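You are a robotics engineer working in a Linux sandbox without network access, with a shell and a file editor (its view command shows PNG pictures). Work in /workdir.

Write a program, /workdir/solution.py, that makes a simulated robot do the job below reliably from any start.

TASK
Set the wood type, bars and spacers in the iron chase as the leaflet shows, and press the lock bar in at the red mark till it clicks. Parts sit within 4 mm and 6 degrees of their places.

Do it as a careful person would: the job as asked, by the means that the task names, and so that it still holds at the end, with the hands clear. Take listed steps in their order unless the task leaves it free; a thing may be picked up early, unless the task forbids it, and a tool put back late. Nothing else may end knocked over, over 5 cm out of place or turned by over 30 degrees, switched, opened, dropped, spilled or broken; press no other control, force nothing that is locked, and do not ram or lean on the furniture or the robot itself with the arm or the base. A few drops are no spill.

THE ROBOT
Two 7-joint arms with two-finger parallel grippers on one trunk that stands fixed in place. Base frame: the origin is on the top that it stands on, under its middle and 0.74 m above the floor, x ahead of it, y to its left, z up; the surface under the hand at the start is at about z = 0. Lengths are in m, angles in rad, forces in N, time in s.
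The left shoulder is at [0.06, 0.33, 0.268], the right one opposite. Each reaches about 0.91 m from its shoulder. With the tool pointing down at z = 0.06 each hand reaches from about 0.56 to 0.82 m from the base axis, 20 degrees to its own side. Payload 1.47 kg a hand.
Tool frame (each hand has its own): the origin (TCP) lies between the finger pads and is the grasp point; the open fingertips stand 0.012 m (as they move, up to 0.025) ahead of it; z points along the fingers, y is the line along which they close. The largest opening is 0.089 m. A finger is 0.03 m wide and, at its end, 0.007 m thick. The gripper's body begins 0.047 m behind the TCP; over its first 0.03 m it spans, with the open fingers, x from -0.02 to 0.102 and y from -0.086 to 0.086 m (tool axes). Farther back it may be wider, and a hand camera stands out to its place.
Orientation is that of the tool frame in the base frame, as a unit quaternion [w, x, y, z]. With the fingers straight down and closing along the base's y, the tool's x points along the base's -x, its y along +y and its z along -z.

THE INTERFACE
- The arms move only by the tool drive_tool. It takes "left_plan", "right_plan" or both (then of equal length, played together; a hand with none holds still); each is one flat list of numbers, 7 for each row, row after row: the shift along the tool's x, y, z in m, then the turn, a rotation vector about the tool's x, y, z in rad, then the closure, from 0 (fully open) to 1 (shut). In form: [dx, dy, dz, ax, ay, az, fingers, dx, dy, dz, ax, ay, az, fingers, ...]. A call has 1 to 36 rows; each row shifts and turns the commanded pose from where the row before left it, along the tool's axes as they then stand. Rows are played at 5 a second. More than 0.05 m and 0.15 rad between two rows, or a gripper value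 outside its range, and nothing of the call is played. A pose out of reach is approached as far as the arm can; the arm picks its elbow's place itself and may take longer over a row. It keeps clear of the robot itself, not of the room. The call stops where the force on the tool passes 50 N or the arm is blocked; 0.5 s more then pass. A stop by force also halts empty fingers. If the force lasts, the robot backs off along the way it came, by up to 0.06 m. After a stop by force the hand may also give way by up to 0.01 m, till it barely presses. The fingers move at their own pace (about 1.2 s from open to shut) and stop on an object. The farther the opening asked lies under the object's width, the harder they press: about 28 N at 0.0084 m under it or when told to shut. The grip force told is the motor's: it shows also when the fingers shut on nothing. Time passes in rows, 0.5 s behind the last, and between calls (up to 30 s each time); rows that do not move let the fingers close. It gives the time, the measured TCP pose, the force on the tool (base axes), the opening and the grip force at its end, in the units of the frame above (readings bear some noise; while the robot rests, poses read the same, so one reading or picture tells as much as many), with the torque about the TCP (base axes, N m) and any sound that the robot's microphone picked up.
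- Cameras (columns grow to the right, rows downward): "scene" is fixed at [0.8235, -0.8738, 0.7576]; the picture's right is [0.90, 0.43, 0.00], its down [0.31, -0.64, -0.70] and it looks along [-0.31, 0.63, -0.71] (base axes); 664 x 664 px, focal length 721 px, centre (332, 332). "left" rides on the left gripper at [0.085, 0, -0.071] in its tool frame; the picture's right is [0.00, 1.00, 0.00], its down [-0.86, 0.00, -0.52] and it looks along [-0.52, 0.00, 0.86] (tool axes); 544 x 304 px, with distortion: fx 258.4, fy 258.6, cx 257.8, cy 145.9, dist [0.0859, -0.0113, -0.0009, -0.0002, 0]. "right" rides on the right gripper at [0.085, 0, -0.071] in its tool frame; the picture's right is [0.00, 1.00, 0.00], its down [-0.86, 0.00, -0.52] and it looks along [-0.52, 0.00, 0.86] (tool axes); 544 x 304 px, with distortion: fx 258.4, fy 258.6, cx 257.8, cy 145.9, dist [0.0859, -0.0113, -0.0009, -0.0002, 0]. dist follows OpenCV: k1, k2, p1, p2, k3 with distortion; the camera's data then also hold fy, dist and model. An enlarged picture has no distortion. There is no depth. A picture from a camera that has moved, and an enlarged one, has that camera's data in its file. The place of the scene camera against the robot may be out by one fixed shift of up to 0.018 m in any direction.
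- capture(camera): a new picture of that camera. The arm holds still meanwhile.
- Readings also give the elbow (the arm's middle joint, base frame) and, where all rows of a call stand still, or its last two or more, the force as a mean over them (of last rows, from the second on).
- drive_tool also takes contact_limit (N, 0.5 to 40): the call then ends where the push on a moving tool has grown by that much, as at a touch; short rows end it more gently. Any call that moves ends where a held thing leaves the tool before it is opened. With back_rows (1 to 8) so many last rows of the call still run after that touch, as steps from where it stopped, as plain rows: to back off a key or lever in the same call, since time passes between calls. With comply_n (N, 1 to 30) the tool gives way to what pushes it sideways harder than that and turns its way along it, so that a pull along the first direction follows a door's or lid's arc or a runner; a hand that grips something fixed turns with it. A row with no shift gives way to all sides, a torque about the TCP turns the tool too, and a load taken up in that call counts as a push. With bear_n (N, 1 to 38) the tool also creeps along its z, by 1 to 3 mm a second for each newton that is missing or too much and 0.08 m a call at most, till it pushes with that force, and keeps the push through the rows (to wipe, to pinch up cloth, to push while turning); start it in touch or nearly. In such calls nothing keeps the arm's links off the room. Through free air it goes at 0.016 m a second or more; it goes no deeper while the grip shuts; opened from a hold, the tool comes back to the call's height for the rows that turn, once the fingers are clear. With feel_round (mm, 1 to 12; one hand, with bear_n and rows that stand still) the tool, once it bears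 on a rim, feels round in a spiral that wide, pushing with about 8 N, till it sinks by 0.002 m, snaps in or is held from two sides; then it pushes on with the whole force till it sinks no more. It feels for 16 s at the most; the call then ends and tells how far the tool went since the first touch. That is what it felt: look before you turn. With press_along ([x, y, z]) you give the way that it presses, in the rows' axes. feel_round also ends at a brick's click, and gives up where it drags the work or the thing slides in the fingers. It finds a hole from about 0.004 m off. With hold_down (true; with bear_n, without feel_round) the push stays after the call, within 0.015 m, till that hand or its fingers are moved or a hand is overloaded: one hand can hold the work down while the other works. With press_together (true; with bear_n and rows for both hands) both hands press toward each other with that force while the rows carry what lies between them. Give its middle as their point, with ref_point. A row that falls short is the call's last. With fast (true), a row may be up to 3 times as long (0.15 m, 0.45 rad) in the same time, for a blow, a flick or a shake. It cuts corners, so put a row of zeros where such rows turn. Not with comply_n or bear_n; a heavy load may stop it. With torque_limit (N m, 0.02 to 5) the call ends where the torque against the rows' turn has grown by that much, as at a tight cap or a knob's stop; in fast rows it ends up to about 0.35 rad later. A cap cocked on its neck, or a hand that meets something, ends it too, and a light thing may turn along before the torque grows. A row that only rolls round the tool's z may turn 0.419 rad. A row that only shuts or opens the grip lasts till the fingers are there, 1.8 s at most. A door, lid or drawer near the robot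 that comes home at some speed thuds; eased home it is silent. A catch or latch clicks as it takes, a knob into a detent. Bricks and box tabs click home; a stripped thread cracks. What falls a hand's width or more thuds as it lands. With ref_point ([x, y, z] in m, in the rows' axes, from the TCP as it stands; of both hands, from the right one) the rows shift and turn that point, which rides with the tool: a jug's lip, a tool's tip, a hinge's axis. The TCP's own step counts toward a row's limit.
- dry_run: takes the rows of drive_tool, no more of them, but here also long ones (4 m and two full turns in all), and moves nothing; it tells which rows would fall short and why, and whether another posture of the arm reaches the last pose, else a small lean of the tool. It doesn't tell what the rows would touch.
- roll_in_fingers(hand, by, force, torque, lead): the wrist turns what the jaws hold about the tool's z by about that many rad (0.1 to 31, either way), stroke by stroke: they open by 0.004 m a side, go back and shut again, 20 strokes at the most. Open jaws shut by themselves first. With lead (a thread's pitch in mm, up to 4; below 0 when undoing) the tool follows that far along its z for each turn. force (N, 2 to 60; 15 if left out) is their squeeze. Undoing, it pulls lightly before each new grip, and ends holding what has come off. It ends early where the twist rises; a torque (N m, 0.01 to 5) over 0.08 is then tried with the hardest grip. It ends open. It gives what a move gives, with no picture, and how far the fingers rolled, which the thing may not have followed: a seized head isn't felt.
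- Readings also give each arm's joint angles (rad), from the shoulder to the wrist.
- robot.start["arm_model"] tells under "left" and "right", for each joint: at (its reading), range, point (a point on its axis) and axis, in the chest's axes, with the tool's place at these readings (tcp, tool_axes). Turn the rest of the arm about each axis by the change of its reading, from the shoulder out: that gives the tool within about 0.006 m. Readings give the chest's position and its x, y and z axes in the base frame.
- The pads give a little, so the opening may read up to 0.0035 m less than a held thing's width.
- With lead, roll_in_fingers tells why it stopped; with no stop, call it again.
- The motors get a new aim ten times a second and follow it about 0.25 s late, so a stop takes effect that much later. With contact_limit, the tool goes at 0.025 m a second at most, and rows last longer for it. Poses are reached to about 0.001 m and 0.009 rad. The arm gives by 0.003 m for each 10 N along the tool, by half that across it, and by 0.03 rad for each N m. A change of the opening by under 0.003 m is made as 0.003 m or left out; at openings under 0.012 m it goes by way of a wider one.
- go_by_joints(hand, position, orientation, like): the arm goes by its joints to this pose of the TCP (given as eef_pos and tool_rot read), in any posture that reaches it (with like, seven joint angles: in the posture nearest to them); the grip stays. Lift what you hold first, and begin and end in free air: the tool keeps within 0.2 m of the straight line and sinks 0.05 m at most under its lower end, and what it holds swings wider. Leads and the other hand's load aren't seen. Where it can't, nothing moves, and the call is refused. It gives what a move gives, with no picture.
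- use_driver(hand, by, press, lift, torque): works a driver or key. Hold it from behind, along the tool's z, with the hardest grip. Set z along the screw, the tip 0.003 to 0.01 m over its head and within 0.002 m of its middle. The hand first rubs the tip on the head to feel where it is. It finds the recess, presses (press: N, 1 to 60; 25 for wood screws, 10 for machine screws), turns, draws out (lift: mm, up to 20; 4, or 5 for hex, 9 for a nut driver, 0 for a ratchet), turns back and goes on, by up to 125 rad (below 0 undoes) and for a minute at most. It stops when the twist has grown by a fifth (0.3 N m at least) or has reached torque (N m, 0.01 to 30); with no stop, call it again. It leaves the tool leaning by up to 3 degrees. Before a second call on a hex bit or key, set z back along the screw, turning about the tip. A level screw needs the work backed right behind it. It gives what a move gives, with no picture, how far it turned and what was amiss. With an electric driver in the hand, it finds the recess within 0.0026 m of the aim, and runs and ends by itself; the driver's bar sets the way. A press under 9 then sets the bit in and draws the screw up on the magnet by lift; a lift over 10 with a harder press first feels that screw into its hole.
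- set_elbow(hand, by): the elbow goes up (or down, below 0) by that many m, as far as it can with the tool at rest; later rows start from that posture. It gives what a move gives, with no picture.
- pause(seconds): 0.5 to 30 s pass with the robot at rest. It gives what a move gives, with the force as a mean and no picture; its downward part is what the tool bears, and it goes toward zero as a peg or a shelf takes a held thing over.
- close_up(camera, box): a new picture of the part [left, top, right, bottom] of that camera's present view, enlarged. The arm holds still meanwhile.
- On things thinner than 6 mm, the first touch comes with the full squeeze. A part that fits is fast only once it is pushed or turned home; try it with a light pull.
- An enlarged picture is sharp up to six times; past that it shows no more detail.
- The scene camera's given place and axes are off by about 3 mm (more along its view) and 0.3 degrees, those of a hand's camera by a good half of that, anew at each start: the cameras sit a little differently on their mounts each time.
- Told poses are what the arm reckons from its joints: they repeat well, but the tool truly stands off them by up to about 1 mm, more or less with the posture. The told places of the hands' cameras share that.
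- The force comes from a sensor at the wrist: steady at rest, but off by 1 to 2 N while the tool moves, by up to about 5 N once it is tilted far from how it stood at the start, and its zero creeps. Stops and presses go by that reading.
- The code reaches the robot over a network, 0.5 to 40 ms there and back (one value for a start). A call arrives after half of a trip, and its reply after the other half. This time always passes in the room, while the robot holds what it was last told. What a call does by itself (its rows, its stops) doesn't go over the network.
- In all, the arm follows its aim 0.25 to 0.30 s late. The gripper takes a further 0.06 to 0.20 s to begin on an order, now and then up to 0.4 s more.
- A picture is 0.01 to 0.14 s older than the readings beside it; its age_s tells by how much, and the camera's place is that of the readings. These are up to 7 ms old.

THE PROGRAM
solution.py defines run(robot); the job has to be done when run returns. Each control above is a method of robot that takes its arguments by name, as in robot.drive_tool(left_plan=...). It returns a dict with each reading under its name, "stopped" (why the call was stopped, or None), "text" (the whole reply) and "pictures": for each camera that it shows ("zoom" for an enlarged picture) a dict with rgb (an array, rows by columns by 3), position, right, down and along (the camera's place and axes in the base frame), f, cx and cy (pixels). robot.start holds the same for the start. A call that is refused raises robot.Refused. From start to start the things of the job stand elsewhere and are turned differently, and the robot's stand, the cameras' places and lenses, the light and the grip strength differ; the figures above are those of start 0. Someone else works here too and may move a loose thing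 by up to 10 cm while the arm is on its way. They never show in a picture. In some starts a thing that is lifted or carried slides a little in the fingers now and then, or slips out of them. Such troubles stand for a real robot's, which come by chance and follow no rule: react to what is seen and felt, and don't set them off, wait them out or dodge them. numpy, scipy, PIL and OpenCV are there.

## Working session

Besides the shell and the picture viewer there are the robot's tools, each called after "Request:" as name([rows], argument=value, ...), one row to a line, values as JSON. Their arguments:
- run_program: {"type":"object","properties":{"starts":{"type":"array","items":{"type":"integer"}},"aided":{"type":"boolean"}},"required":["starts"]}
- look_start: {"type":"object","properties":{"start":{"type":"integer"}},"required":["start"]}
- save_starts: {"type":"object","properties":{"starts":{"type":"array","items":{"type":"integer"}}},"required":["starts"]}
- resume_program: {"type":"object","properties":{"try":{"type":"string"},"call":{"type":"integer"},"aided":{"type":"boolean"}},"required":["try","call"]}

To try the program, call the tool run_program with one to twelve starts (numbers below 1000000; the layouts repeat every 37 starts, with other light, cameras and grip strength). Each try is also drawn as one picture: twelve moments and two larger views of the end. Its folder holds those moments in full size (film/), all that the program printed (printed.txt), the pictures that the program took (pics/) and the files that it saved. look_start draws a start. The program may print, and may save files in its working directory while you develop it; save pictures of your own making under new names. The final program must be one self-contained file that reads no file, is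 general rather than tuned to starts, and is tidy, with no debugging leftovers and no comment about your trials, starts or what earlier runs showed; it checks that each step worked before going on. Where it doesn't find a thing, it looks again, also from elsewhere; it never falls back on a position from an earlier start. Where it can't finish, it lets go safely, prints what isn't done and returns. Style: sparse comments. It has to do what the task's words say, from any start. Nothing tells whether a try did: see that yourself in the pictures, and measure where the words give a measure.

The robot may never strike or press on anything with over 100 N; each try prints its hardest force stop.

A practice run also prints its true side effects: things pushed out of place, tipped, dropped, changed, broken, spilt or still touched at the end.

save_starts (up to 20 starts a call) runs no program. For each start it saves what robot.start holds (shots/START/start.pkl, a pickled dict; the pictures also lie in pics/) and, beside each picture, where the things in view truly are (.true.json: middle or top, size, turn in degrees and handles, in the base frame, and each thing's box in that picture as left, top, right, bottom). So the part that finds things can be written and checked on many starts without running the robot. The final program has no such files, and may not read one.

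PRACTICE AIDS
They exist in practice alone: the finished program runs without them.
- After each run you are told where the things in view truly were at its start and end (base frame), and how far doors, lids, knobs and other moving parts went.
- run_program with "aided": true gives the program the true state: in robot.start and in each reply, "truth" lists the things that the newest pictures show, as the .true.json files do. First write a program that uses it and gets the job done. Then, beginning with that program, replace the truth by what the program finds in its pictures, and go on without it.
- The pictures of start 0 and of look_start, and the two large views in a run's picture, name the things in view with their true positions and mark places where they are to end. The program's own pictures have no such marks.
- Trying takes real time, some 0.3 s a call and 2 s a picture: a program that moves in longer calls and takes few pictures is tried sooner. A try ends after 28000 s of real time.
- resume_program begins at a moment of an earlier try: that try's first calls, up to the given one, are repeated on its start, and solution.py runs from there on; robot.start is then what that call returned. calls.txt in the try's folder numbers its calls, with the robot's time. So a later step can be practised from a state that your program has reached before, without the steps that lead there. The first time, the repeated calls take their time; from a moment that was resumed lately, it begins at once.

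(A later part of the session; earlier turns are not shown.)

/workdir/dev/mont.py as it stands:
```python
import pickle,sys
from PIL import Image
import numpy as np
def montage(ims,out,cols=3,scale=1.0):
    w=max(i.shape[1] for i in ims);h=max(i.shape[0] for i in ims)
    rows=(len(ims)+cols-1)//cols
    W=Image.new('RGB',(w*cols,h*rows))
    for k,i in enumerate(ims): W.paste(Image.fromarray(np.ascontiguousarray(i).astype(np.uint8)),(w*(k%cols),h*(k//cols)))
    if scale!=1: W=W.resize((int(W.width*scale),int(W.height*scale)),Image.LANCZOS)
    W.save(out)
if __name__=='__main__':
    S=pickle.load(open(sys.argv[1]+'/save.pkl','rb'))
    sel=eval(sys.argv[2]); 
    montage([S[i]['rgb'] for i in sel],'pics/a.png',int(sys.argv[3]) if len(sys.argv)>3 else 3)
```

```bash
cd /workdir; cat src/80_job.py
```

```text
# ---------------------------------------------------------------- the forme

FORME = (["bar"], ["spacer", *"NEPO", "spacer"], ["bar"], [*"OIDUTS"], ["bar"], ["lock"])
GAP = 0.4 * MM


class Slot:
    """A part's place in the chase's frame."""

    def __init__(self, kind, x, y, row, last):
        self.kind, self.row, self.last, self.T = kind, row, last, pose([x, y, kind.half[2]])

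    @property
    def solids(self):
        return moved(self.T, self.kind.solids)

    def touches(self, other):
        return other is not self and clearance(self.solids, other.solids) < MM


def lay_out():
    slots, back = [], HALF_DEPTH - MM
    for row, names in enumerate(FORME):
        kinds = [KINDS[name] for name in names]
        left = -(sum(kind.size[0] + GAP for kind in kinds) - GAP) / 2
        for i, kind in enumerate(kinds):
            slots.append(Slot(kind, left + kind.half[0], back - kind.half[1], row, i == len(kinds) - 1))
            left += kind.size[0] + GAP
        back -= kinds[0].size[1] + GAP
    return slots


SLOTS = lay_out()
LOCK = SLOTS[-1]


def letting_go(slot, grip_pose, width):
    """How high over the floor and how far short of its place a part has to be let go, for the fingers' sake."""
    solids = [FLOOR, *WALLS] + solids_of(SLOTS[:SLOTS.index(slot)])
    hand = moved(slot.T @ grip_pose, finger_boxes(width) + finger_boxes(width + 4 * MM))
    room = slot.T[1, 3] - slot.kind.half[1] + HALF_DEPTH - FINGER_THIN - 3 * MM
    shorts = [short for short in np.arange(11, 20, 2) * MM if short < room] or [0]
    for drop, short in product(np.arange(0.5, 5.6, 0.5) * MM, shorts):
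        if clearance(moved(pose([MM, -short, drop]), hand), solids) > 0.9 * MM:
            return drop, short
    return None


@lru_cache(None)
def grip_depth(slot):
    """The deepest grip with which the part can be put on the floor, else a shallow one."""
    for depth in np.array([12, 10, 9, 8, 7]) * MM:
        grip = setting_grip(slot.kind, depth, 1)
        plan = letting_go(slot, grip.T, grip.width)
        if plan and plan[0] < 1.1 * MM and depth < slot.kind.half[2] + 2 * MM:
            return depth
    return 6 * MM


# ---------------------------------------------------------------- the job

BOARD_PLACES = [(x, 0.015, 0) for x in (0.32, 0.17, -0.17, -0.32)]
OUTER_PLACES = [(-0.45, 0.03, 0), (0.43, 0, 0), (0.3, -0.17, 0), (0.1, -0.2, 0), (-0.1, -0.2, 0), (-0.27, -0.13, 0),
                (-0.3, 0.17, 0)]
CHASE_PLACES = [(0, 0, 0), (0, 0, 0.03)]
STAGES = [(x, y) for y in (-0.185, -0.245) for x in (0.15, 0.05, 0.25, -0.05)]
BACK, LEFT, FRONT, RIGHT = np.arange(4) * np.pi / 2
OVER_BARS, OVER_TYPE = 18.5 * MM, 24.5 * MM
DROP, TRIES = 4 * MM, 25


class Job:
    def __init__(self, robot):
        self.robot, self.bench = robot, Bench(robot)
        self.arm, self.width, self.widened, self.locked = self.bench.arm, 0.0, None, False
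        self.tries, self.pushes = Counter(), Counter()

    def park_other_hand(self):
        other = Arm(self.robot, "left")
        high = shifted(other.aim, (0.42 - other.aim[2, 3]) * UP)
        other.line(high, high, pose(np.r_[other.shoulder[:2] + (0.27, 0.03), 0.42], high[:3, :3]))

    def error(self, slot, T):
        """How far a pose is off the slot: along x, y and z of the chase, and turned."""
        local = inverse(self.bench.chase @ slot.T) @ T
        ways = 1 + slot.kind.two_way
        return np.r_[local[:3, 3], wrap(ways * heading_of(local)) / ways]

    def hemming(self, slot):
        """The slots next to this one that come later in the forme, but are filled already."""
        return [other for other in SLOTS[SLOTS.index(slot):] if other in self.bench.set and slot.touches(other)]

    # ------------------------------------------------------------ taking

    def on_forme(self, part):
        """Whether a loose part lies on set ones."""
        return any(part.place[2] > other.place[2] + 8 * MM and clearance(part.solids, other.solids) < 4 * MM
                   for other in self.bench.set.values())

    def seek(self, slot):
        """The part for the slot or one that has to go first, seen just now, with the pictures that show it."""
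        bench = self.bench

        def candidates():
            return [part for part in bench.loose if part.kind is slot.kind or self.on_forme(part)]

        def merit(part):
            return (min(part.score, 0.65) + 0.05 * bool(self.direct(part, slot)) - 0.2 * part.toppled + self.on_forme(part)
                    - 0.05 * np.linalg.norm(part.place - bench.chase[:3, 3]) + 0.2 * bench.near_chase(part.place, 0))

        inner = [*apply(bench.room, BOARD_PLACES), *apply(bench.chase, CHASE_PLACES)]
        places = [place for group in (inner, apply(bench.room, OUTER_PLACES))
                  for place in sorted(group, key=lambda place: np.linalg.norm((place - self.arm.aim[:3, 3])[:2]))]
        search = [(place, spin) for spin in (0, np.pi / 2) for place in places]
        for _ in range(len(search) + 6):
            if not candidates():
                if not search:
                    break
                bench.look_round(*search.pop(0))
                continue
            old = max(candidates(), key=merit)
            bench.loose.remove(old)
            if old.kind.letter and abs(old.T[2, 2]) < 0.7:
                pictures = bench.look(old.place, np.arctan2(old.T[1, 2], old.T[0, 2]), lean=-15 * DEG)
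            else:
                pictures = bench.look(old.place, bench.nearer(heading_of(old.T)))
            for part in candidates():
                if np.linalg.norm(part.place - old.place) < 0.02:
                    return part, pictures
        raise Hopeless(f"no {slot.kind.name} was found")

    def touch_top(self, part):
        """Sets the shut fingers on a part; tells how much higher than thought its top is, or None without room."""
        bench, arm = self.bench, self.arm
        above, length = part.place + 0.1 * UP, part.T[:3, part.kind.half.argmax()]
        top = above + (tip_ahead(0) - min(entry(above, -UP, solid) for solid in part.solids)) * UP
        for spin in np.array([0, 180, 90, -90]) * DEG:
            tool = pose(top, pointing_down(bench.nearer(np.arctan2(length[1], length[0])) + spin))
            if arm.posture(tool) is not None and clearance(moved(tool, hand_boxes(0)), bench.solids(but=part)) > MM:
                arm.fingers(0)
                bench.travel(shifted(tool, 0.016 * UP))
                if not arm.creep(shifted(tool, -7 * MM * UP), 0.8 * MM, 3.0):
                    raise Trouble(f"the {part.kind.name} is no longer where it was")
                return arm.measured[2, 3] - top[2]
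        return None

    def feel_spacer(self, part):
        """Tells by its height whether a spacer stands right; in pictures it looks much the same on its side."""
        if not part.flat or abs(part.T[2, 1]) > 0.5 or (excess := self.touch_top(part)) is None:
            return False
        self.arm.rise(0.02)
        half, middle = part.kind.half, np.abs(part.T[2, :3]) @ part.kind.half
        base = pose(part.place - middle * UP, np.arctan2(-part.T[0, 1], part.T[1, 1]) * UP)
        on_side = 2 * middle + excess > half[0] + half[2]
        part.T = shifted(base @ ON_SIDE, half[0] * UP) if on_side else shifted(base, half[2] * UP)
        return not on_side

    def direct(self, part, slot):
        """A grip with which the part can go straight into the slot: (turn of the part, grip, opening) or None."""
        bench, options = self.bench, []
        if part.toppled or part.kind is not slot.kind:
            return None
        for flip, side in product((np.eye(4), HALF_TURN)[:1 + part.kind.two_way], (1, -1)):
            grip = setting_grip(part.kind, grip_depth(slot), side)
            if self.arm.posture(bench.chase @ slot.T @ grip.T) is None:
                continue
            tool = part.T @ flip @ grip.T
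            if opening := best_opening(bench, part, tool, grip.width):
                spin = abs(wrap(heading_of(tool) - heading_of(self.arm.aim)))
                options.append((opening / MM - spin + side, flip, grip, opening))
        return max(options, key=lambda option: option[0])[1:] if options else None

    def pick(self, part, grip, opening, pictures):
        bench, arm, kind = self.bench, self.arm, part.kind
        arm.asked = opening
        bench.travel(backed(part.T @ grip.approach, HOVER))
        picture = bench.shoot(corners_of(part.solids, 12 * MM))
        others = near(part.place, bench.solids(but=part), 0.11)
        pictures, kept = ([picture], FLAT) if part.flat else ([picture] + pictures, FREE)
        T = fit(kind.shape, part.T, pictures, (2.5, 2, 1.5, 1, 1), others, kept)
        bench.misses.append(part.place)
        if judge(kind, T, [picture], others) < 0.4 or apart(T, part.T)[0] > 6 * MM:
            raise Trouble(f"the {kind.name} is no longer where it was")
        part.T, tool = T, T @ grip.approach
        arm.line(backed(tool, 0.75 * HOVER))
        if arm.creep(tool):
            arm.line(backed(tool, HOVER), step=0.01)
            raise Trouble(f"the fingers met something at the {kind.name}")
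        before = arm.measured
        arm.fingers(grip.width - 12 * MM)
        widest = grip.width if np.allclose(grip.approach, grip.T) else np.linalg.norm(kind.size[:2])
        if not grip.width - 5 * MM < arm.opening < widest + 2.5 * MM:
            arm.fingers(opening)
            arm.line(backed(tool, HOVER), step=0.01)
            raise Trouble(f"the fingers missed the {kind.name}")
        bench.misses.pop()
        bench.loose.remove(part)
        bench.held, self.width = Part(kind, inverse(grip.T)), grip.width
        bench.held.T[[0, 2], 3] = (inverse(before) @ T)[[0, 2], 3]
        arm.line(shifted(tool, 8 * MM * UP), shifted(backed(tool, 0.01), 0.02 * UP), step=0.008)
        self.check_hold()

    @property
    def holding(self):
        return self.bench.held and self.arm.opening > self.width - 7 * MM

    def check_hold(self):
        if not self.holding:
            raise Trouble(f"the {self.bench.held.kind.name} slipped from the fingers")

    def see_held(self):
        """Measures how far the part has slid down in the fingers, and whether it still sits square."""
        bench, held = self.bench, self.bench.held
        self.check_hold()
        picture = bench.shoot()
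        kept = np.kron(np.eye(2), picture.tool[:3, :3].T)[[0, 3, 4]]
        tries = []
        for slide in np.array([0, 2.5, 5, 7.5]) * MM:
            T = fit(held.kind.shape, picture.tool @ shifted(held.T, slide * UP), [picture], (1.5, 1, 0.8, 0.6, 0.6), held=kept)
            tries.append((judge(held.kind, T, [picture]) - slide / 0.08, inverse(picture.tool) @ T))
        held.score, T = max(tries, key=lambda x: x[0])
        if T[2, 3] - held.place[2] > 1.5 * MM:
            held.T = shifted(held.T, (T[2, 3] - held.place[2] - 0.5 * MM) * UP)
        return picture

    def release(self):
        """Opens a little and draws the hand back; returns the part as it was let go."""
        bench, arm = self.bench, self.arm
        part = Part(bench.held.kind, arm.measured @ bench.held.T)
        arm.fingers(max(self.width, arm.opening) + 4 * MM)
        bench.held = None
        # A finger that is under the part has to be drawn out level.
        arm.line(arm.aim @ pose([0, -0.013 * arm.aim[2, 1], -0.025]), step=0.008)
        return part

    # ------------------------------------------------------------ taking anew

    def stage_for(self, kind, grip, width, up):
        """A pose on the free table for a part held so, with this axis of it upward."""
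        bench = self.bench
        solids = bench.solids()
        things = [solid for solid in solids if solid[1][0] < 0.5]
        axis = np.cross(up, UP)
        lying = turn((unit(axis) if axis.any() else X_AXIS) * np.arccos(up[2]))
        spins = (0, 180) if kind.long else (0, 180, 90, -90, 45, -45, 135, -135)
        options = []
        for (x, y), spin in product(STAGES, spins):
            T = bench.room @ pose([x, y, np.abs(up) @ kind.half - 14 * MM], turn(spin * DEG * UP) @ lying)
            tool = T @ grip
            if (clearance(moved(T, kind.solids), things) > 0.035
                    and clearance(moved(shifted(tool, DROP * UP), hand_boxes(width + 4 * MM)), solids) > MM
                    and (q := self.arm.posture(tool)) is not None):
                options.append((abs(q[4]) + 3 * max(0, 0.6 - q[5]) + 0.3 * abs(q[6]) + abs(q[3] - 2), T))
        return min(options, key=lambda option: option[0])[1] if options else None

    def move_aside(self, part, pictures):
        """Carries a part to the free table, turning it nearer to upright if it is not and that can be done."""
        options = []
        for cost, grip in rough_grips(part):
            fingers = corners_of(moved(grip.T, finger_boxes(grip.width)))
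            ups = [up for up in np.r_[np.eye(3), -np.eye(3)] if abs(up @ grip.T[:3, 1]) < 0.1]
            for up in ups + TIPPED if part.kind.long and part.toppled else ups:
                # With the fingers in the way, the part has to be let go above the table.
                height, steepness = np.abs(up) @ part.kind.half, -up @ grip.T[:3, 2]
                drop = max(1.5 * MM - (fingers @ up).min() - height, 0)
                if steepness > 0.45 and drop < DROP and height < 0.03 and up[2] > part.T[2, 2] - 0.5:
                    options.append((cost - 20 * up[2] - 2 * np.log(steepness) + 0.4 * (drop + height) / MM, grip, up))
        for _, grip, up in sorted(options, key=lambda option: option[0]):
            opening = best_opening(self.bench, part, part.T @ grip.approach, grip.width)
            stage = self.stage_for(part.kind, grip.T, grip.width, up) if opening else None
            if stage is not None:
                self.pick(part, grip, opening, pictures)
                self.put_down(stage)
                return True
        return False

    def put_down(self, stage):
        bench, arm = self.bench, self.arm
        tool = stage @ inverse(bench.held.T)
        bench.travel(shifted(tool, 0.02 * UP))
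        self.check_hold()
        arm.creep(shifted(tool, -6 * MM * UP), 2 * MM, 3.0)
        self.check_hold()
        bench.loose.append(Part(self.release().kind, stage))

    def put_back(self):
        """Lays what the hand holds on the free table."""
        held = self.bench.held
        upward = (self.arm.aim @ held.T)[2, :3]
        up = np.sign(upward) * (np.abs(upward) == np.abs(upward).max())
        stage = self.stage_for(held.kind, inverse(held.T), self.width, up)
        if stage is None:
            raise Trouble(f"there is no room to put the {held.kind.name} down")
        self.put_down(stage)

    def drag(self, part):
        """Draws a part that the fingers cannot get round into the open, with their tips pressed on its top."""
        bench, arm = self.bench, self.arm
        bottom = corners_of(part.solids)[:, 2].min()
        others = [solid for solid in near(part.place, bench.solids(but=part), 0.13)
                  if corners_of([solid])[:, 2].max() > bottom + 3 * MM]

        def crowding(way):
            return sum(np.exp(-clearance(moved(pose(t * way), part.solids), [solid]) / 0.005)
                       for solid in others for t in (0.3, 0.6, 1, 1))

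        ways = [turn(angle * DEG * UP) @ bench.chase[:3, 0] * length
                for angle in range(0, 360, 15) for length in (0.01, 0.025, 0.04)]
        way = min(ways, key=crowding)
        if self.touch_top(part) is None:
            raise Trouble(f"the {part.kind.name} cannot be taken")
        arm.line(shifted(arm.aim, way), step=2 * MM, bear_n=3)
        arm.rise(0.03)
        part.T = shifted(part.T, way)

    # ------------------------------------------------------------ setting

    def gap(self, slot):
        """The middle of the gap that the set parts leave at a slot, as x and y from the slot."""
        def beside(side):
            return [self.error(other, part.T)[0] for other, part in self.bench.set.items()
                    if other.row == slot.row and other.touches(slot) and side * (other.T[0, 3] - slot.T[0, 3]) > 0]

        return sum((beside(side) or [0.6 * MM * side])[0] for side in (-1, 1)) / 2, -0.7 * MM

    def lower(self, slot):
        """Brings the held part down into the chase, against the part or wall on its left, and lets it go."""
        bench, arm, kind = self.bench, self.arm, slot.kind

        def tool(x, y, z, pitch=0.0):
            return bench.chase @ shifted(slot.T, [x, y, z]) @ pose(rotation=-pitch * Y_AXIS) @ inverse(bench.held.T)

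        def offset():
            return self.error(slot, arm.measured @ bench.held.T)[:3]

        def slide(x, y, z, pitch=0.0, play=0.3 * MM):
            goal, force = tool(x, y, z, pitch), arm.read("contact_force")
            way = unit(goal[:3, 3] - arm.aim[:3, 3])
            touched = arm.creep(goal, 0.8 * MM, 3.0) or (force - arm.read("contact_force")) @ way > 1.3
            self.check_hold()
            return (offset() - play * way @ bench.chase[:3, :3])[:2] if touched else (x, y)

        def sink(x, y, z, pitch=0.0):
            touched = arm.creep(tool(x, y, z, pitch), 2 * MM)
            self.check_hold()
            if touched and offset()[2] > max(z + 3 * MM, 8 * MM):
                raise Trouble(f"the {kind.name} met something in the chase")
            return offset()[2] + 0.8 * MM if touched else z

        bench.travel(tool(3 * MM, -13 * MM * (slot is not LOCK), 0.03))
        picture = self.see_held()
        if not bench.shows_chase([picture], bench.chase, moved(picture.tool, bench.held.solids)):
            raise Trouble("the chase is no longer where it was")
        plan = letting_go(slot, inverse(bench.held.T), self.width)
        if bench.held.score < 0.4 or plan is None:
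            raise Trouble(f"the {kind.name} has slid in the fingers")
        drop, short = plan
        x, y, over_rim = 3 * MM, -short if short else -2.5 * MM, RIM + 1.5 * MM
        if hemmed := self.hemming(slot):
            (x, y), self.widened = self.gap(slot), None
            drop = OVER_TYPE - kind.half[2] - bench.held.place[2] + tip_ahead(self.width)
        arm.line(tool(x, y, 0.026))
        if kind.long:
            x, pitch = 2 * MM, 2.5 * DEG
            if not short:
                _, y = slide(x, 0.6 * MM, sink(x, y, over_rim))
            x, _ = slide(-2.2 * MM, y, sink(x, y, RIM + 0.5 * MM, pitch), pitch, 0.8 * MM)
            x = max(x, -1.2 * MM)
            sink(x, y, max(RIM - 2.5 * MM, drop))
            sink(x, y, drop)
        elif hemmed:
            sink(x, y, drop)
        elif slot.last:
            x, _ = slide(-1.5 * MM, y, sink(x, y, over_rim), play=0.6 * MM)
            sink(x, y, drop)
        else:
            slide(-0.6 * MM, y, sink(x, y, drop))
        part = self.release()
        part.T = pose(np.r_[part.place[:2], bench.chase[2, 3] + kind.half[2]], heading_of(part.T) * UP)
        bench.set[slot] = part

    def push(self, slot, toward, beyond=MM):
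        """Pushes a set part till it stops or is that far beyond its slot; tells whether the fingers had room."""
        bench, arm, part = self.bench, self.arm, self.bench.set[slot]
        frame = bench.chase @ pose(rotation=toward * UP)
        place = apply(inverse(frame), part.place)
        way = apply(inverse(frame) @ bench.chase, slot.T[:3, 3])[1] + beyond - place[1]
        others = moved(inverse(frame), bench.solids(but=part))
        heading = np.round(heading_of(inverse(frame) @ arm.aim) / np.pi) * np.pi
        high, over = part.kind.size[2] - FINGER_STEP + MM, OVER_BARS if part.kind.letter else RIM + 1.2 * MM
        # (turn of the tool, opening, height of the tips): with the fingers' flat, with their edges, with one finger
        styles = [(90, 0.06, 4 * MM) if part.kind.long else (0, 0, high), (90, 0, 5.5 * MM), (0, 0.033, high),
                  (0, 0.042, high), (0, 0, over), (0, 0.062, over)]
        for (spin, opening, tips), aside, flip in product(styles, np.array([0, 3, -3, 6, -6, 9, -9]) * MM, (0, np.pi)):
            behind = part.kind.half[int(toward in (BACK, FRONT))] + (FINGER_HALF_WIDTH if spin else opening / 2 + FINGER_THIN)
            touch = pose([place[0] + aside, place[1] - behind, tips + tip_ahead(opening)],
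                         pointing_down(heading + spin * DEG + flip))
            start, end = shifted(touch, -1.8 * MM * Y_AXIS), shifted(touch, way * Y_AXIS)
            nearly = shifted(touch, max(way - beyond - 2.5 * MM, -1.8 * MM) * Y_AXIS)
            fingers = moved(start, hand_boxes(opening)) + moved(nearly, hand_boxes(opening))
            if clearance(fingers, others) > 0.9 * MM and arm.posture(frame @ start) is not None:
                break
        else:
            return False
        arm.fingers(opening)
        bench.travel(frame @ shifted(start, (0.031 - tips) * UP))
        if not arm.creep(frame @ start):
            arm.creep(frame @ end, 1.5 * MM)
            reached = apply(inverse(frame), arm.measured[:3, 3])[1] - touch[1, 3]
            part.T = pose(apply(frame, place + max(reached, 0) * Y_AXIS), bench.chase[:3, :3])
            arm.line(shifted(arm.aim, -2 * MM * frame[:3, 1]))
        arm.rise(0.03)
        return True

    def widen(self, slot):
        """Pushes the parts that hem an empty slot in away from it."""
        for other in self.hemming(slot):
            toward = RIGHT if other.row == slot.row else FRONT
            if other.kind.long:
                # The fingers cannot get at a bar from the gap, so they push it with a letter of the row.
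                row = [mate for mate in self.bench.set if mate.row == slot.row and mate.kind.letter]
                other = min(row, key=lambda mate: abs(mate.T[0, 3] - slot.T[0, 3] / 2), default=other)
            self.push(other, toward, 3.5 * MM)
        self.widened = slot
        self.inspect()

    def inspect(self):
        """Measures the set parts anew; those that are not seated near their places count as loose again."""
        bench = self.bench
        pictures = bench.view_chase()
        if not bench.follow_chase(pictures):
            pictures = bench.find_chase_again()
        for slot, part in list(bench.set.items()):
            if not (self.seen_in(slot, pictures) and self.pushable(slot, part)):
                bench.loose.append(bench.set.pop(slot))

    def seen_in(self, slot, pictures):
        """Fits a set part to the pictures; tells whether they show it."""
        bench = self.bench
        kind, part = slot.kind, bench.set[slot]
        if any(self.on_forme(other) and clearance(other.solids, part.solids) < 0.012 for other in bench.loose):
            return True
        others = near(part.place, bench.fixed + solids_of(x for x in bench.set.values() if x is not part), 0.11)
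        for reaches in ((2, 1.5, 1, 0.8, 0.8), (5, 4, 3, 2, 1.5, 1, 0.8, 0.8)):
            T = fit(kind.top, part.T, pictures, reaches, others, LEVEL if slot is LOCK else FLAT)
            part.score = judge(kind, T, pictures, others, kind.top)
            if part.score > 0.65:
                break
            # Later parts hide the edges of the low ones, whose colour then has to do.
            if self.hemming(slot) and not kind.letter and colouring(kind, part.T, pictures, others) > 0.6:
                return True
        part.T = T
        # A narrow gap in a row looks much like an I, but has no wood at its ends.
        return part.score > 0.45 and (not kind.letter or part.score + colouring(kind, T, pictures, others, kind.margins) > 1)

    def pushable(self, slot, part):
        """Whether the part stands on the floor of the chase where pushing brings it into the slot."""
        x, y, z, angle = self.error(slot, part.T)
        return (part.kind is slot.kind and tilt_of(part.T) < 3 * DEG and abs(z) < (7 if slot is LOCK else 2) * MM
                and -4 * MM < x < 9 * MM and -0.03 < y < 5 * MM and abs(angle) < 12 * DEG)

    def wanted_push(self, slot):
        x, y, _, angle = self.error(slot, self.bench.set[slot].T)
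        if slot is LOCK or self.pushes[slot] >= 4:
            return None
        if x > (2.5 * MM if slot.last else 0.9 * MM) and not slot.kind.long and y > -1.2 * MM:
            return LEFT
        return BACK if y < -1.2 * MM or abs(angle) > 4 * DEG else None

    def fill(self, slot):
        """Takes the next step toward getting a part into the slot."""
        bench = self.bench
        part, pictures = self.seek(slot)
        sure = part.kind.name != "spacer" or self.feel_spacer(part)
        if sure and self.pushable(slot, part):
            bench.loose.remove(part)
            bench.set[slot] = part
        elif not (way := sure and self.direct(part, slot)):
            nearest = sorted(bench.loose, key=lambda other: clearance(other.solids, part.solids))
            if not any(self.move_aside(other, pictures) for other in nearest[:4]
                       if clearance(other.solids, part.solids) < 0.04):
                self.drag(part)
        elif self.hemming(slot) and self.widened is not slot:
            self.widen(slot)
        else:
            flip, grip, opening = way
            part.T = part.T @ flip
            self.pick(part, grip, opening, pictures)
            # A bar is a little higher than it is wide, so the opening tells if it lay on its side.
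            if part.kind.name == "bar" and self.arm.opening > part.kind.size[1:].mean() and self.tries[slot] < 12:
                self.put_back()
                bench.loose[-1].T = bench.loose[-1].T @ pose(rotation=np.pi / 2 * X_AXIS)
                return self.move_aside(bench.loose[-1], [])
            self.lower(slot)
            self.pushes.clear()
            if self.hemming(slot):
                self.inspect()

    def press(self):
        """Presses on the lock bar's red rib, harder and harder till it clicks."""
        bench, arm = self.bench, self.arm
        bench.loose.clear()
        self.inspect()
        if len(bench.set) < len(SLOTS):
            return
        clicks = arm.clicks
        if self.touch_top(bench.set[LOCK]) is not None:
            for force in (10, 18, 25, 32, 38):
                if arm.clicks == clicks:
                    arm.play([arm.aim] * 10, bear_n=force)
            if arm.clicks == clicks:
                arm.creep(shifted(arm.aim, -0.025 * UP), 0.7 * MM, 40.0)
            arm.rise(0.04)
        self.locked = arm.clicks > clicks
        if not self.locked:
            raise Trouble("the lock bar did not click")

    # ------------------------------------------------------------ the whole

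    def step(self):
        for slot in SLOTS:
            if slot not in self.bench.set:
                return self.attempt(slot, self.fill, slot)
            if (toward := self.wanted_push(slot)) is not None:
                self.pushes[slot] += 1
                if self.push(slot, toward):
                    return self.inspect()
        self.attempt("pressing", self.press)

    def attempt(self, name, action, *arguments):
        self.tries[name] += 1
        if self.tries[name] > TRIES:
            raise Hopeless("a step failed again and again")
        action(*arguments)

    def recover(self):
        """Gets the hand free and empty after a step that went wrong, and looks at what came of it."""
        bench, arm = self.bench, self.arm
        where = apply(arm.measured, [0, 0, 0.02])
        if where[2] < 0.08:
            arm.rise(0.03)
        if self.holding:
            self.put_back()
        else:
            bench.held = None
            bench.look_round(np.r_[where[:2], bench.chase[2, 3]])
        if bench.near_chase(where, 0.06):
            self.inspect()

    def work(self):
        action = self.step
        while not self.locked:
            try:
                action()
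                action = self.step
            except (Trouble, self.robot.Refused, ValueError, cv2.error):
                self.tries["recovering"] += 0.4
                if self.tries["recovering"] > TRIES:
                    raise Hopeless("too many steps failed")
                action = self.recover

    def leave(self):
        """Empties the hand and takes it up, clear of the work."""
        arm = self.arm
        with suppress(Trouble, self.robot.Refused):
            if self.holding:
                self.put_back()
        arm.line(shifted(arm.aim, max(0.2 - arm.aim[2, 3], 0) * UP))

    def left_undone(self):
        errors = {slot: self.error(slot, part.T) for slot, part in self.bench.set.items()}
        undone = [f"the {slot.kind.name} (part {i}) is not in its place" for i, slot in enumerate(SLOTS, 1)
                  if slot not in errors or np.hypot(*errors[slot][:2]) > 4 * MM or abs(errors[slot][3]) > 6 * DEG]
        return undone + ["the lock bar has not clicked"] * (not self.locked)


def run(robot):
    job = Job(robot)
    try:
        job.park_other_hand()
        job.bench.find_chase()
        for place in apply(job.bench.room, BOARD_PLACES):
            job.bench.look_round(place)
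        job.bench.surveyed = True
        job.work()
        job.inspect()
    except Exception as reason:
        print(f"Stopped: {reason}.")
    job.leave()
    undone = job.left_undone()
    print("Not done: " + "; ".join(undone) + "." if undone else "The forme is set and the lock bar has clicked.")
```

```bash
cd /workdir/dev; cat ev.sh; cat k6.py; cat build.py; ls /workdir /workdir/dev; ls /workdir/runs 2>/dev/null | tail -20
```

```text
#!/bin/bash
# events of runs: ev.sh PREFIX [width]
for d in /workdir/runs/$1*; do echo "== $(basename $d) $(grep real $d/log.txt)"; grep -hE 'CHAOS [dt]|TROUBLE|STRAY|hunt|dragged|Trace|HOPELESS|left the tool|REFUSED' $d/log.txt | sed 's/inspect \([0-9/]*\).*STRAY/\1 STRAY/; s/TRUE-EST//; s/  */ /g' | cut -c1-${2:-110}; done
# hunt with chosen looks: k6.py RUN kind N1,N2 N3 ...
from lib import *
import lib
run,kind=sys.argv[1],KINDS[sys.argv[2]]
R,P,S,D=rec(run); ims=[]
for group in sys.argv[3:]:
    ns=[int(x) for x in group.split(',')]; j=job_at(D,ns[0]); b=j.bench
    Ls=[min(D['looks'],key=lambda L:abs(L['n']-n)) for n in ns]; L=Ls[0]
    pics=[p for L in Ls for p in [P[i] for i in sorted(P) if i<=L['n']][-L['count']:]]
    b.chase=L['chase']; b.set={SLOTS[i]:Part(SLOTS[i].kind,T) for i,T in L['set']}
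    TR=[t for p in pics for t in p.truth or [] if kind_of(t) is kind]
    def txt(p):
        if p is None: return None
        t=min(TR,key=lambda t:np.linalg.norm(t['centre']-p.place))
        return '%s t%.0f %.2f | err %.1f t%d'%(np.round(apply(inverse(b.room),p.place)*1e3).astype(int),tilt_of(p.T)/DEG,p.score,np.linalg.norm(t['centre']-p.place)*1e3,t['tilt'])
    if not hasattr(Search,'old'): Search.old=Search.best
    def bp(s):
        r=s.old(); print('      search',txt(Part(kind,r,0)),'merit %.0f'%s.merit_of(r)); return r
    Search.best=bp
    known=[*b.set.values(),*(p for p in b.loose if p.score>=0.62 and p.kind is not kind)]
    t=time.time(); r=hunt(kind,pics,b.scenery,known,lambda x:b.near_chase(x,0.02)); print(group,txt(r),'%.0fs'%(time.time()-t))
    for p in pics[:1]:
        if r:
            c=p.pixels(r.place).astype(int); im=big(p,3); wire(im,p,r.solids,(0,255,0),3)
            x,y=np.clip(c[0]*3-180,0,im.shape[1]-360),np.clip(c[1]*3-150,0,im.shape[0]-300); ims.append(im[y:y+300,x:x+360])
if ims: show(ims[:6],3)
#!/usr/bin/env python3
"""build.py [final | chaos DROPS OUTS SEED | RUN CALL [meddle.py]]"""
import sys,glob,pickle,base64,py_compile
s=''.join(open(f).read() for f in sorted(glob.glob('/workdir/src/*.py')))
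a=sys.argv[1:]
if a[:1]!=['final']:
    s+=open('/workdir/dev/hook.py').read()
    if a[:1]==['chaos']: s+='RESUME = None\nDROPS, OUTS, SEED = %s\n'%', '.join(a[1:4])+open('/workdir/dev/chaos.py').read()
    elif a:
        run=sorted(glob.glob('/workdir/runs/%s*'%a[0]))[-1]; n=int(a[1]); D=pickle.load(open(run+'/rec.pkl','rb'))
        if isinstance(D,tuple): D=dict(start=D[0],rec=D[1],first=0,states={n:pickle.load(open(run+'/state_%03d.pkl'%n,'rb'))})
        if n not in D['states']: print(list(D['states'])); sys.exit(1)
        start=dict(D['start']); start['pictures']={'right':{k:(v[...,:1]*0 if k=='rgb' else v) for k,v in start['pictures']['right'].items()}}; start.pop('truth',None)
        moves=[r for _,_,r in D['rec'][:n-D['first']] if 'right_eef_pos' in r]
        reply={k:v for k,v in (moves[-1] if moves else {}).items() if k not in ('pictures','truth','arm_model')}
        import zlib
        blob=base64.b64encode(zlib.compress(pickle.dumps(dict(start=start,reply=reply,n=n,state=D['states'][n])))).decode()
        s+='import zlib\nRESUME = pickle.loads(zlib.decompress(base64.b64decode(%r)))\n'%blob
        if a[2:]: s+=open(a[2]).read()
    else: s+='RESUME = None\n'
open('/workdir/solution.py','w').write(s); py_compile.compile('/workdir/solution.py',doraise=True); print(s.count('\n'),'lines')
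/workdir:
__pycache__
dev
pics
runs
shots
solution.py
src
start0
stats.py

/workdir/dev:
b1.py
base0.py
build.py
c1.py
c2.py
c3.py
c4.py
c5.py
cal.pkl
cal2.pkl
cal3.pkl
ch1.py
chaos.py
col.pkl
col.py
d1.py
d2.py
d3.py
d4.py
e1.py
e2.py
e3.py
e4.py
e5.py
e6.py
e7.py
ed.py
ev.sh
f1.py
f2.py
f3.py
f4.py
fit0.pkl
fit0.py
fits.pkl
g1.py
g2.py
g3.py
g5.py
h1.py
h2.py
h3.py
h4.py
hook.py
k1.py
k2.py
k3.pkl
k3.py
k4.py
k5.py
k6.py
l1.py
l2.py
l3.py
leaf.py
lib.py
m1.py
m2.py
med_lock.py
med_roll.py
mont.py
o.png
o1.png
o2.png
o3.png
p1.py
r1.py
rect1.py
s1.py
s2.py
show.py
show2.py
src_v1
src_v2
src_v3
src_v4
t1.py
t2.py
t3.py
t4.py
t5.py
t6.py
t7.py
t8.py
t9.py
x1.py
x2.py
020_start18
020_start19
020_start5
021_start19
022_start15
023_start15
024_start15
025_start15
026_start38
026_start40
026_start44
026_start47
026_start51
026_start52
027_start39
027_start41
027_start43
027_start46
027_start49
027_start53
```

```bash
cd /workdir/dev; cat hook.py; cat lib.py; cat chaos.py 2>/dev/null
```

```text
# ================= dev hook
import pickle, traceback, time, base64
np.set_printoptions(precision=1, suppress=True, linewidth=220)
LOG = open('log.txt', 'w'); REC = []; JOB = [None]; STATES = {}; LOOKS = []
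def log(*a): print(*a, file=LOG, flush=True)
class Spy:
    def __init__(s, robot): s.r = robot; s.start = robot.start; s.Refused = robot.Refused; s.n = 0; s.truth = None
    def __getattr__(s, name):
        def call(**k):
            try: r = getattr(s.r, name)(**k)
            except s.Refused as e: log('      REFUSED', name, str(e)[:200]); s.n += 1; REC.append((name, k, {})); raise
            s.n += 1
            REC.append((name, k, r))
            if name == 'close_up': s.truth = r.get('truth')
            else:
                extra = ' '.join('%s=%s' % (x[:4], v) for x, v in k.items() if 'plan' not in x and x not in ('position', 'orientation', 'like', 'hand'))
                snd = [l for l in r['text'].split('\n') if 'heard' in l.lower()]
                if r.get('stopped') or snd or name != 'drive_tool' or 'bear_n' in k: log('      #%d' % s.n, name[:5], extra, (r.get('stopped') or '').split(';')[0].replace('(right hand): the force on the tool changed by as much as was asked', 'touch').replace('stopped in ', ''), snd or '', r.get('right_contact_force'))
            return r
        return call
def rel(T, C):
    L = inverse(C) @ T
    return '%s %s' % (L[:3, 3] * 1e3, turn_of(L) / DEG)
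def wrapm(cls, name, after=None, before=None):
    f = getattr(cls, name)
    def g(self, *a, **k):
        if before: before(self, *a, **k)
        try: r = f(self, *a, **k)
        except Trouble as e:
            if not getattr(e, 'seen', 0): log('   #%d %s TROUBLE %s' % (JOB[0].robot.n, name, e))
            e.seen = 1; raise
        except Exception as e:
            if not getattr(e, 'seen', 0): log(traceback.format_exc()[-600:] if not isinstance(e, Hopeless) else 'HOPELESS %s' % e, 'Trace')
            e.seen = 1; raise
        if after: after(self, r, *a, **k)
        return r
    setattr(cls, name, g)
def N(): return '#%d' % JOB[0].robot.n
def parts_text(b, parts): return ' '.join('%s(%.0f,%.0f,%.0f t%.0f %.2f)' % (p.kind.name, *(apply(inverse(b.room), p.place) * 1e3), tilt_of(p.T) / DEG, p.score) for p in parts)
def true_of(part):
    T = [t for t in JOB[0].robot.truth or [] if t['name'].endswith({'lock': 'lock bar', 'bar': 'furniture bar', 'block': ''}.get(part.kind.name, ' ' + part.kind.name.lower()))]
    if not T: return ''
    t = min(T, key=lambda t: np.linalg.norm(t['centre'] - part.place))
    return 'TRUE-EST %s yaw %.0f tilt %s' % (JOB[0].bench.chase[:3, :3].T @ (t['centre'] - part.place) * 1e3, wrap(2 * (t['yaw'] * DEG - heading_of(part.T))) / 2 / DEG, t.get('tilt'))
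def a_chase(b, r): log(N(), 'chase', b.chase[:3, 3] * 1e3, '%.2f' % (heading_of(b.chase) / DEG), 'eye', b.eye.offset[:3, 3] * 1e3, turn_of(b.eye.offset) / DEG)
wrapm(Bench, 'find_chase', a_chase); wrapm(Bench, 'find_chase_again', a_chase)
def a_look(b, pics, target, heading, distance=0.22, lean=0):
    LOOKS.append(dict(n=JOB[0].robot.n, count=len(pics), target=target, distance=distance, chase=b.chase, room=b.room, set=[(SLOTS.index(s), p.T) for s, p in b.set.items()]))
wrapm(Bench, 'look', a_look)
wrapm(Bench, 'look_round', lambda b, r, place, spin=0: log(N(), 'round', apply(inverse(b.room), place) * 1e3, len(b.loose), parts_text(b, b.loose) if JOB[0].tries else ''))
def a_follow(b, r, P):
    sc = support(CHASE, b.chase, P, solids_of(b.set.values()))
    if not r or sc[0] < 0.7 or apart(b.chase, b.room)[0] > 1.5 * MM: log('  ', N(), 'follow', r, rel(b.chase, b.room), '%.2f %d' % sc)
wrapm(Bench, 'follow_chase', a_follow)
_hunt = hunt
def hunt(kind, *a):
    t = time.time(); r = _hunt(kind, *a)
    if r: log('  ', N(), 'hunt', kind.name, '%.1fs' % (time.time() - t), parts_text(JOB[0].bench, [r]), true_of(r))
    return r
wrapm(Job, 'put_down', lambda j, r, stage: log('  ', N(), 'staged', rel(stage, j.bench.room)))
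wrapm(Job, 'work', before=lambda j: log(N(), 'survey', len(j.bench.loose), parts_text(j.bench, j.bench.loose)))
wrapm(Job, 'seek', lambda j, r, slot: log(N(), 't=%.0f' % j.arm.reply['clock'], 'SLOT', SLOTS.index(slot), parts_text(j.bench, [r[0]]), 'loose', len(j.bench.loose), true_of(r[0])))
def a_pick(j, r, part, grip, opening, pics): log('  ', N(), 'picked', part.kind.name, 'open %.0f width %.1f read %.1f' % (opening * 1e3, grip.width * 1e3, j.arm.opening * 1e3), 'lean %.0f' % (180 - tilt_of(j.arm.aim) / DEG), true_of(part)); j.hold0 = j.bench.held.T.copy()
wrapm(Job, 'pick', a_pick)
def a_held(j, p):
    h = j.bench.held
    log('  ', N(), 'held', rel(h.T, j.hold0), '%.2f' % h.score, true_of(Part(h.kind, p.tool @ j.hold0)))
wrapm(Job, 'see_held', a_held)
wrapm(Job, 'touch_top', lambda j, r, part: log('  ', N(), 'touched', part.kind.name, r if r is None else '%.1f' % (r * 1e3), true_of(part)))
wrapm(Job, 'drag', lambda j, r, part: log('  ', N(), 'dragged', parts_text(j.bench, [part])))
wrapm(Bench, 'feel_floor', lambda b, r: log(N(), 'floor', r))
wrapm(Job, 'release', lambda j, r: log('  ', N(), 'released', rel(r.T, j.bench.chase @ (next(s for s in SLOTS if s not in j.bench.set).T if j.bench.near_chase(r.place, 0) else np.eye(4)))))
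wrapm(Job, 'push', lambda j, r, slot, toward, beyond=0: log('  ', N(), 'pushed' if r else 'nopush', SLOTS.index(slot), ['back', 'left', 'front', 'right'][int(round(toward / np.pi * 2))], j.error(slot, j.bench.set[slot].T)[:2] * 1e3, 'opening %.0f' % (j.arm.opening * 1e3)))
def a_inspect(j, r):
    b = j.bench; L = list(b.set.items()); full = len(L) == 16 or len(L) != j.before
    E = {s: j.error(s, p.T) for s, p in L}
    log('  ', N(), 'inspect %d/%d' % (len(L), j.before), ' '.join('%s(%.1f,%.1f,%.1f|%.2f)' % (p.kind.name[:2], *(E[s][:2] * 1e3), E[s][3] / DEG, p.score) for s, p in L if full or s is L[-1][0] or p.score < .65 or np.hypot(*E[s][:2]) > 2.5 * MM or abs(E[s][3]) > 2.5 * DEG), true_of(L[-1][1]) if L else '', ('STRAY ' + parts_text(b, b.loose[len(L) - j.before:])) if len(L) != j.before else '')
wrapm(Job, 'inspect', a_inspect, lambda j: setattr(j, 'before', len(j.bench.set)))
def kkey(k): return k.name if k.name != 'block' else 'block' + BLOCKS[k].name
ALLK = {**KINDS, **{'block'+n:KINDS[n] for n in 'OEI'}}
def save(j):
    b = j.bench
    STATES[j.robot.n] = dict(chase=b.chase, room=b.room, loose=[(kkey(p.kind), p.T, p.score) for p in b.loose], set=[(SLOTS.index(s), p.T) for s, p in b.set.items()], eye=(b.eye.offset, b.eye.white), aim=j.arm.aim, asked=j.arm.asked)
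wrapm(Job, 'step', before=save)
for _n in ('lower', 'put_down', 'move_aside', 'press', 'fill', 'leave'): wrapm(Job, _n)
wrapm(Job, 'recover', lambda j, r: log(N(), 'recovered'))
_init = Job.__init__
def _i(self, robot):
    JOB[0] = self; _init(self, robot)
    if RESUME:
        s, b = RESUME['state'], self.bench
        b.chase, b.room = s['chase'], s.get('room', s['chase']); b.eye.offset, b.eye.white = s['eye']; self.arm.aim, self.arm.asked = s['aim'], s['asked']
        b.loose = [Part(ALLK[n], T, sc) for n, T, sc in s['loose']]; b.set = {SLOTS[i]: Part(SLOTS[i].kind, T) for i, T in s['set']}
        b.surveyed = True; self.park_other_hand = b.find_chase = lambda: None
        def work():
            del b.look_round
            if 'meddle' in globals(): meddle(self)
            Job.work(self)
        b.look_round = lambda *a: None; self.work = work
Job.__init__ = _i
_run = run
def run(robot):
    spy = Spy(robot); t = time.time()
    if RESUME: spy.start = {**RESUME['start'], **RESUME['reply']}; spy.n = RESUME['n']
    first = spy.n
    try: _run(spy)
    except Exception: log(traceback.format_exc()); print(traceback.format_exc()[-300:])
    finally:
        log('real %.0f s' % (time.time() - t))
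        pickle.dump(dict(start=spy.start, rec=REC, first=first, states=STATES, looks=LOOKS), open('rec.pkl', 'wb'))
import sys,glob,pickle,time,json; sys.path.insert(0,'/workdir/dev')
from mont import montage
for _f in sorted(glob.glob('/workdir/src/*.py')): exec(compile(open(_f).read(),_f,'exec'))
np.set_printoptions(precision=2,suppress=True,linewidth=200)
RUNS=sorted(glob.glob('/workdir/runs/00[89]_start*'),key=lambda r:int(r.split('start')[1]))
def undist(d):
    if 'dist' not in d: return d
    K=np.array([[d['f'],0,d['cx']-.5],[0,d['fy'],d['cy']-.5],[0,0,1]]); K2=K.copy(); K2[1,1]=d['f']
    e=dict(d); e['rgb']=cv2.undistort(d['rgb'],K,np.array(d['dist']),None,K2); return e
def load(run,eye):
    D=pickle.load(open(run+'/save.pkl','rb')); P=[]
    for d in D['pics']:
        p=Picture(undist(d),eye,d['tool'][:3,3],d['opening']); p.tag=d['tag']; P.append(p)
    return D,P
def dots(im,px,col,s=1):
    for u in px:
        if np.all(np.abs(u)<5000): cv2.circle(im,(int((u[0]+.5)*s*16-8),int((u[1]+.5)*s*16-8)),10,col,-1,cv2.LINE_AA,4)
def big(p,s=1): return cv2.resize(p.rgb,None,fx=s,fy=s,interpolation=cv2.INTER_CUBIC).copy()
def kind_of(t):
    n=t['name']
    return KINDS[n[-1].upper()] if 'letter' in n else KINDS['spacer'] if 'spacer' in n else KINDS['lock'] if 'lock' in n else KINDS['bar'] if 'bar' in n else None
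def truth_pose(t): return pose(t['centre'],[0,0,t['yaw']*DEG])
def draw(im,p,shape,T,col=(0,255,0),s=1,others=()):
    X,g,o,w=edges_seen(p,shape,T,0.001,others)
    if len(X): dots(im,p.pixels(X),col,s)
def rundir(r): return (glob.glob('/workdir/runs/%s'%r) or sorted(glob.glob('/workdir/runs/%s*'%r)))[-1]
def rec(run):
    run=rundir(run); D=pickle.load(open(run+'/rec.pkl','rb')); eye=Eye()
    if isinstance(D,tuple): D=dict(start=D[0],rec=D[1],first=0,looks=[],states={int(f[-7:-4]):pickle.load(open(f,'rb')) for f in sorted(glob.glob(run+'/state_*.pkl'))})
    S=D['states']; R=dict(enumerate(D['rec'],D['first']+1))
    if S: eye.offset,eye.white=S[min(S)]['eye']
    P={}; op=D['start']['right_grip_width']; tcp=np.array(D['start']['right_eef_pos'])
    for i,(n,k,r) in R.items():
        if 'right_grip_width' in r: op=r['right_grip_width']; tcp=np.array(r['right_eef_pos'])
        if n=='close_up' and k['camera']=='right' and r: P[i]=Picture(r['pictures']['zoom'],eye,tcp,op); P[i].truth=r.get('truth')
    return R,P,S,D
class Rob: pass
def kkey(k): return k.name if k.name != 'block' else 'block' + BLOCKS[k].name
ALLK = {**KINDS, **{'block'+n:KINDS[n] for n in 'OEI'}}
def job_at(D,n):
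    r=Rob(); r.start=D['start']; j=Job(r); b=j.bench; s=D['states'][max(k for k in D['states'] if k<=n)]
    b.chase,b.room=s['chase'],s.get('room',s['chase']); b.eye.offset,b.eye.white=s['eye']; j.arm.aim=s['aim']
    b.loose=[Part(ALLK[k],T,sc) for k,T,sc in s['loose']]; b.set={SLOTS[i]:Part(SLOTS[i].kind,T) for i,T in s['set']}
    return j
def show(ims,cols=2,name='o'):
    h=max(i.shape[0] for i in ims); w=max(i.shape[1] for i in ims); rows=-(-len(ims)//cols); out=np.zeros((rows*h,cols*w,3),np.uint8)
    for k,i in enumerate(ims): out[k//cols*h:k//cols*h+i.shape[0],k%cols*w:k%cols*w+i.shape[1]]=i
    cv2.imwrite('/workdir/dev/%s.png'%name,out[...,::-1])
def wire(im,p,boxes,col,s=1):
    for T,h in boxes:
        c=p.pixels(apply(T,CORNERS*h))
        for i in range(8):
            for b in (1,2,4):
                if i&b==0: cv2.line(im,tuple(((c[i]+.5)*s*16-8).astype(int)),tuple(((c[i|b]+.5)*s*16-8).astype(int)),col,1,cv2.LINE_AA,4)

# ================= chaos (dev only): the robot itself drops parts and takes set ones out
CH = dict(rng=None, drops=None, outs=None, n=0, live=False)
def chaos_init(j):
    if CH['rng'] is None:
        rng = CH['rng'] = np.random.default_rng(int(j.robot.start['pictures']['right']['rgb'].sum()) + SEED)
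        CH['drops'] = set(rng.choice(18, DROPS, replace=False).tolist())
        ks = sorted(rng.choice(np.arange(4, 16), OUTS, replace=False).tolist())
        CH['outs'] = {k: int(rng.choice([i for i in range(k - 1) if SLOTS[i].kind.letter] + ([0] if k == 4 else [7] if k in (9, 10, 11) else []))) for k in ks}
        log('CHAOS', CH['drops'], CH['outs'])
_travel = Bench.travel
def travel(b, goal, **kw):
    j = JOB[0]; arm = j.arm
    if b.held and not CH['live'] and b.near_chase(goal[:3, 3], 0):
        CH['n'] += 1
        if CH['n'] - 1 in CH['drops']:
            real = j.robot.drive_tool
            def once(**k):
                del j.robot.drive_tool
                rows = np.array(k['right_plan']).reshape(-1, 7); cut = int(CH['rng'].integers(0, len(rows))); shut = rows[0, 6]
                rows = rows[:cut + 3].copy(); rows[cut:, 6] = 1 - (j.width + 0.012) / OPEN
                real(right_plan=rows.ravel().tolist())
                r = dict(real(right_plan=[0.0] * 6 + [float(shut)])); r['stopped'] = 'chaos'
                log('   CHAOS drop', b.held.kind.name, 'row', cut, 'at', apply(inverse(b.room), np.array(r['right_eef_pos'])) * 1e3)
                return r
            j.robot.drive_tool = once
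    return _travel(b, goal, **kw)
Bench.travel = travel
def take_out(j, i):
    b, arm, slot = j.bench, j.arm, SLOTS[i]; part = b.set[slot]; kind = slot.kind; rng = CH['rng']
    top = part.T @ pose([0.055 * kind.long, 0, 0])
    w = kind.size[1]; tips = (14.0 if i == 0 else 5 if kind.long else 18.3) * MM
    if i == 7: tips = 24.5 * MM; return log('   CHAOS skipped')
    tool = pose(np.r_[top[:2, 3], b.chase[2, 3] + tips + tip_ahead(w)], pointing_down(b.nearer(heading_of(b.chase))))
    arm.fingers(w + 8 * MM); b.travel(shifted(tool, 0.03 * UP)); arm.creep(tool); arm.fingers(w - 12 * MM)
    arm.line(shifted(tool, 0.035 * UP), step=0.005)
    n = len(b.set)
    spot = [0, -0.055, 0.002] if n <= 8 and (kind.long or rng.random() < 0.6) else [rng.uniform(-.08, .08), -0.16, -0.012]
    goal = pose(apply(b.chase, spot) + (tips + tip_ahead(w)) * UP + (tool[:3, 3] - part.place) * [1, 1, 0], turn(rng.uniform(-.5, .5) * UP * (not kind.long)) @ tool[:3, :3])
    arm.line(pose(np.r_[goal[:2, 3], arm.aim[2, 3]], goal[:3, :3])); arm.creep(goal); arm.fingers(w + 6 * MM); arm.line(shifted(goal, 0.05 * UP))
    log('   CHAOS took out', i, kind.name, 'with', n, 'set, to', np.array(spot) * 1e3)
_fill = Job.fill
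def fill(j, slot):
    chaos_init(j); k = SLOTS.index(slot)
    if k in CH['outs'] and len(j.bench.set) == k:
        CH['live'] = True; take_out(j, CH['outs'].pop(k)); CH['live'] = False
    return _fill(j, slot)
Job.fill = fill
```

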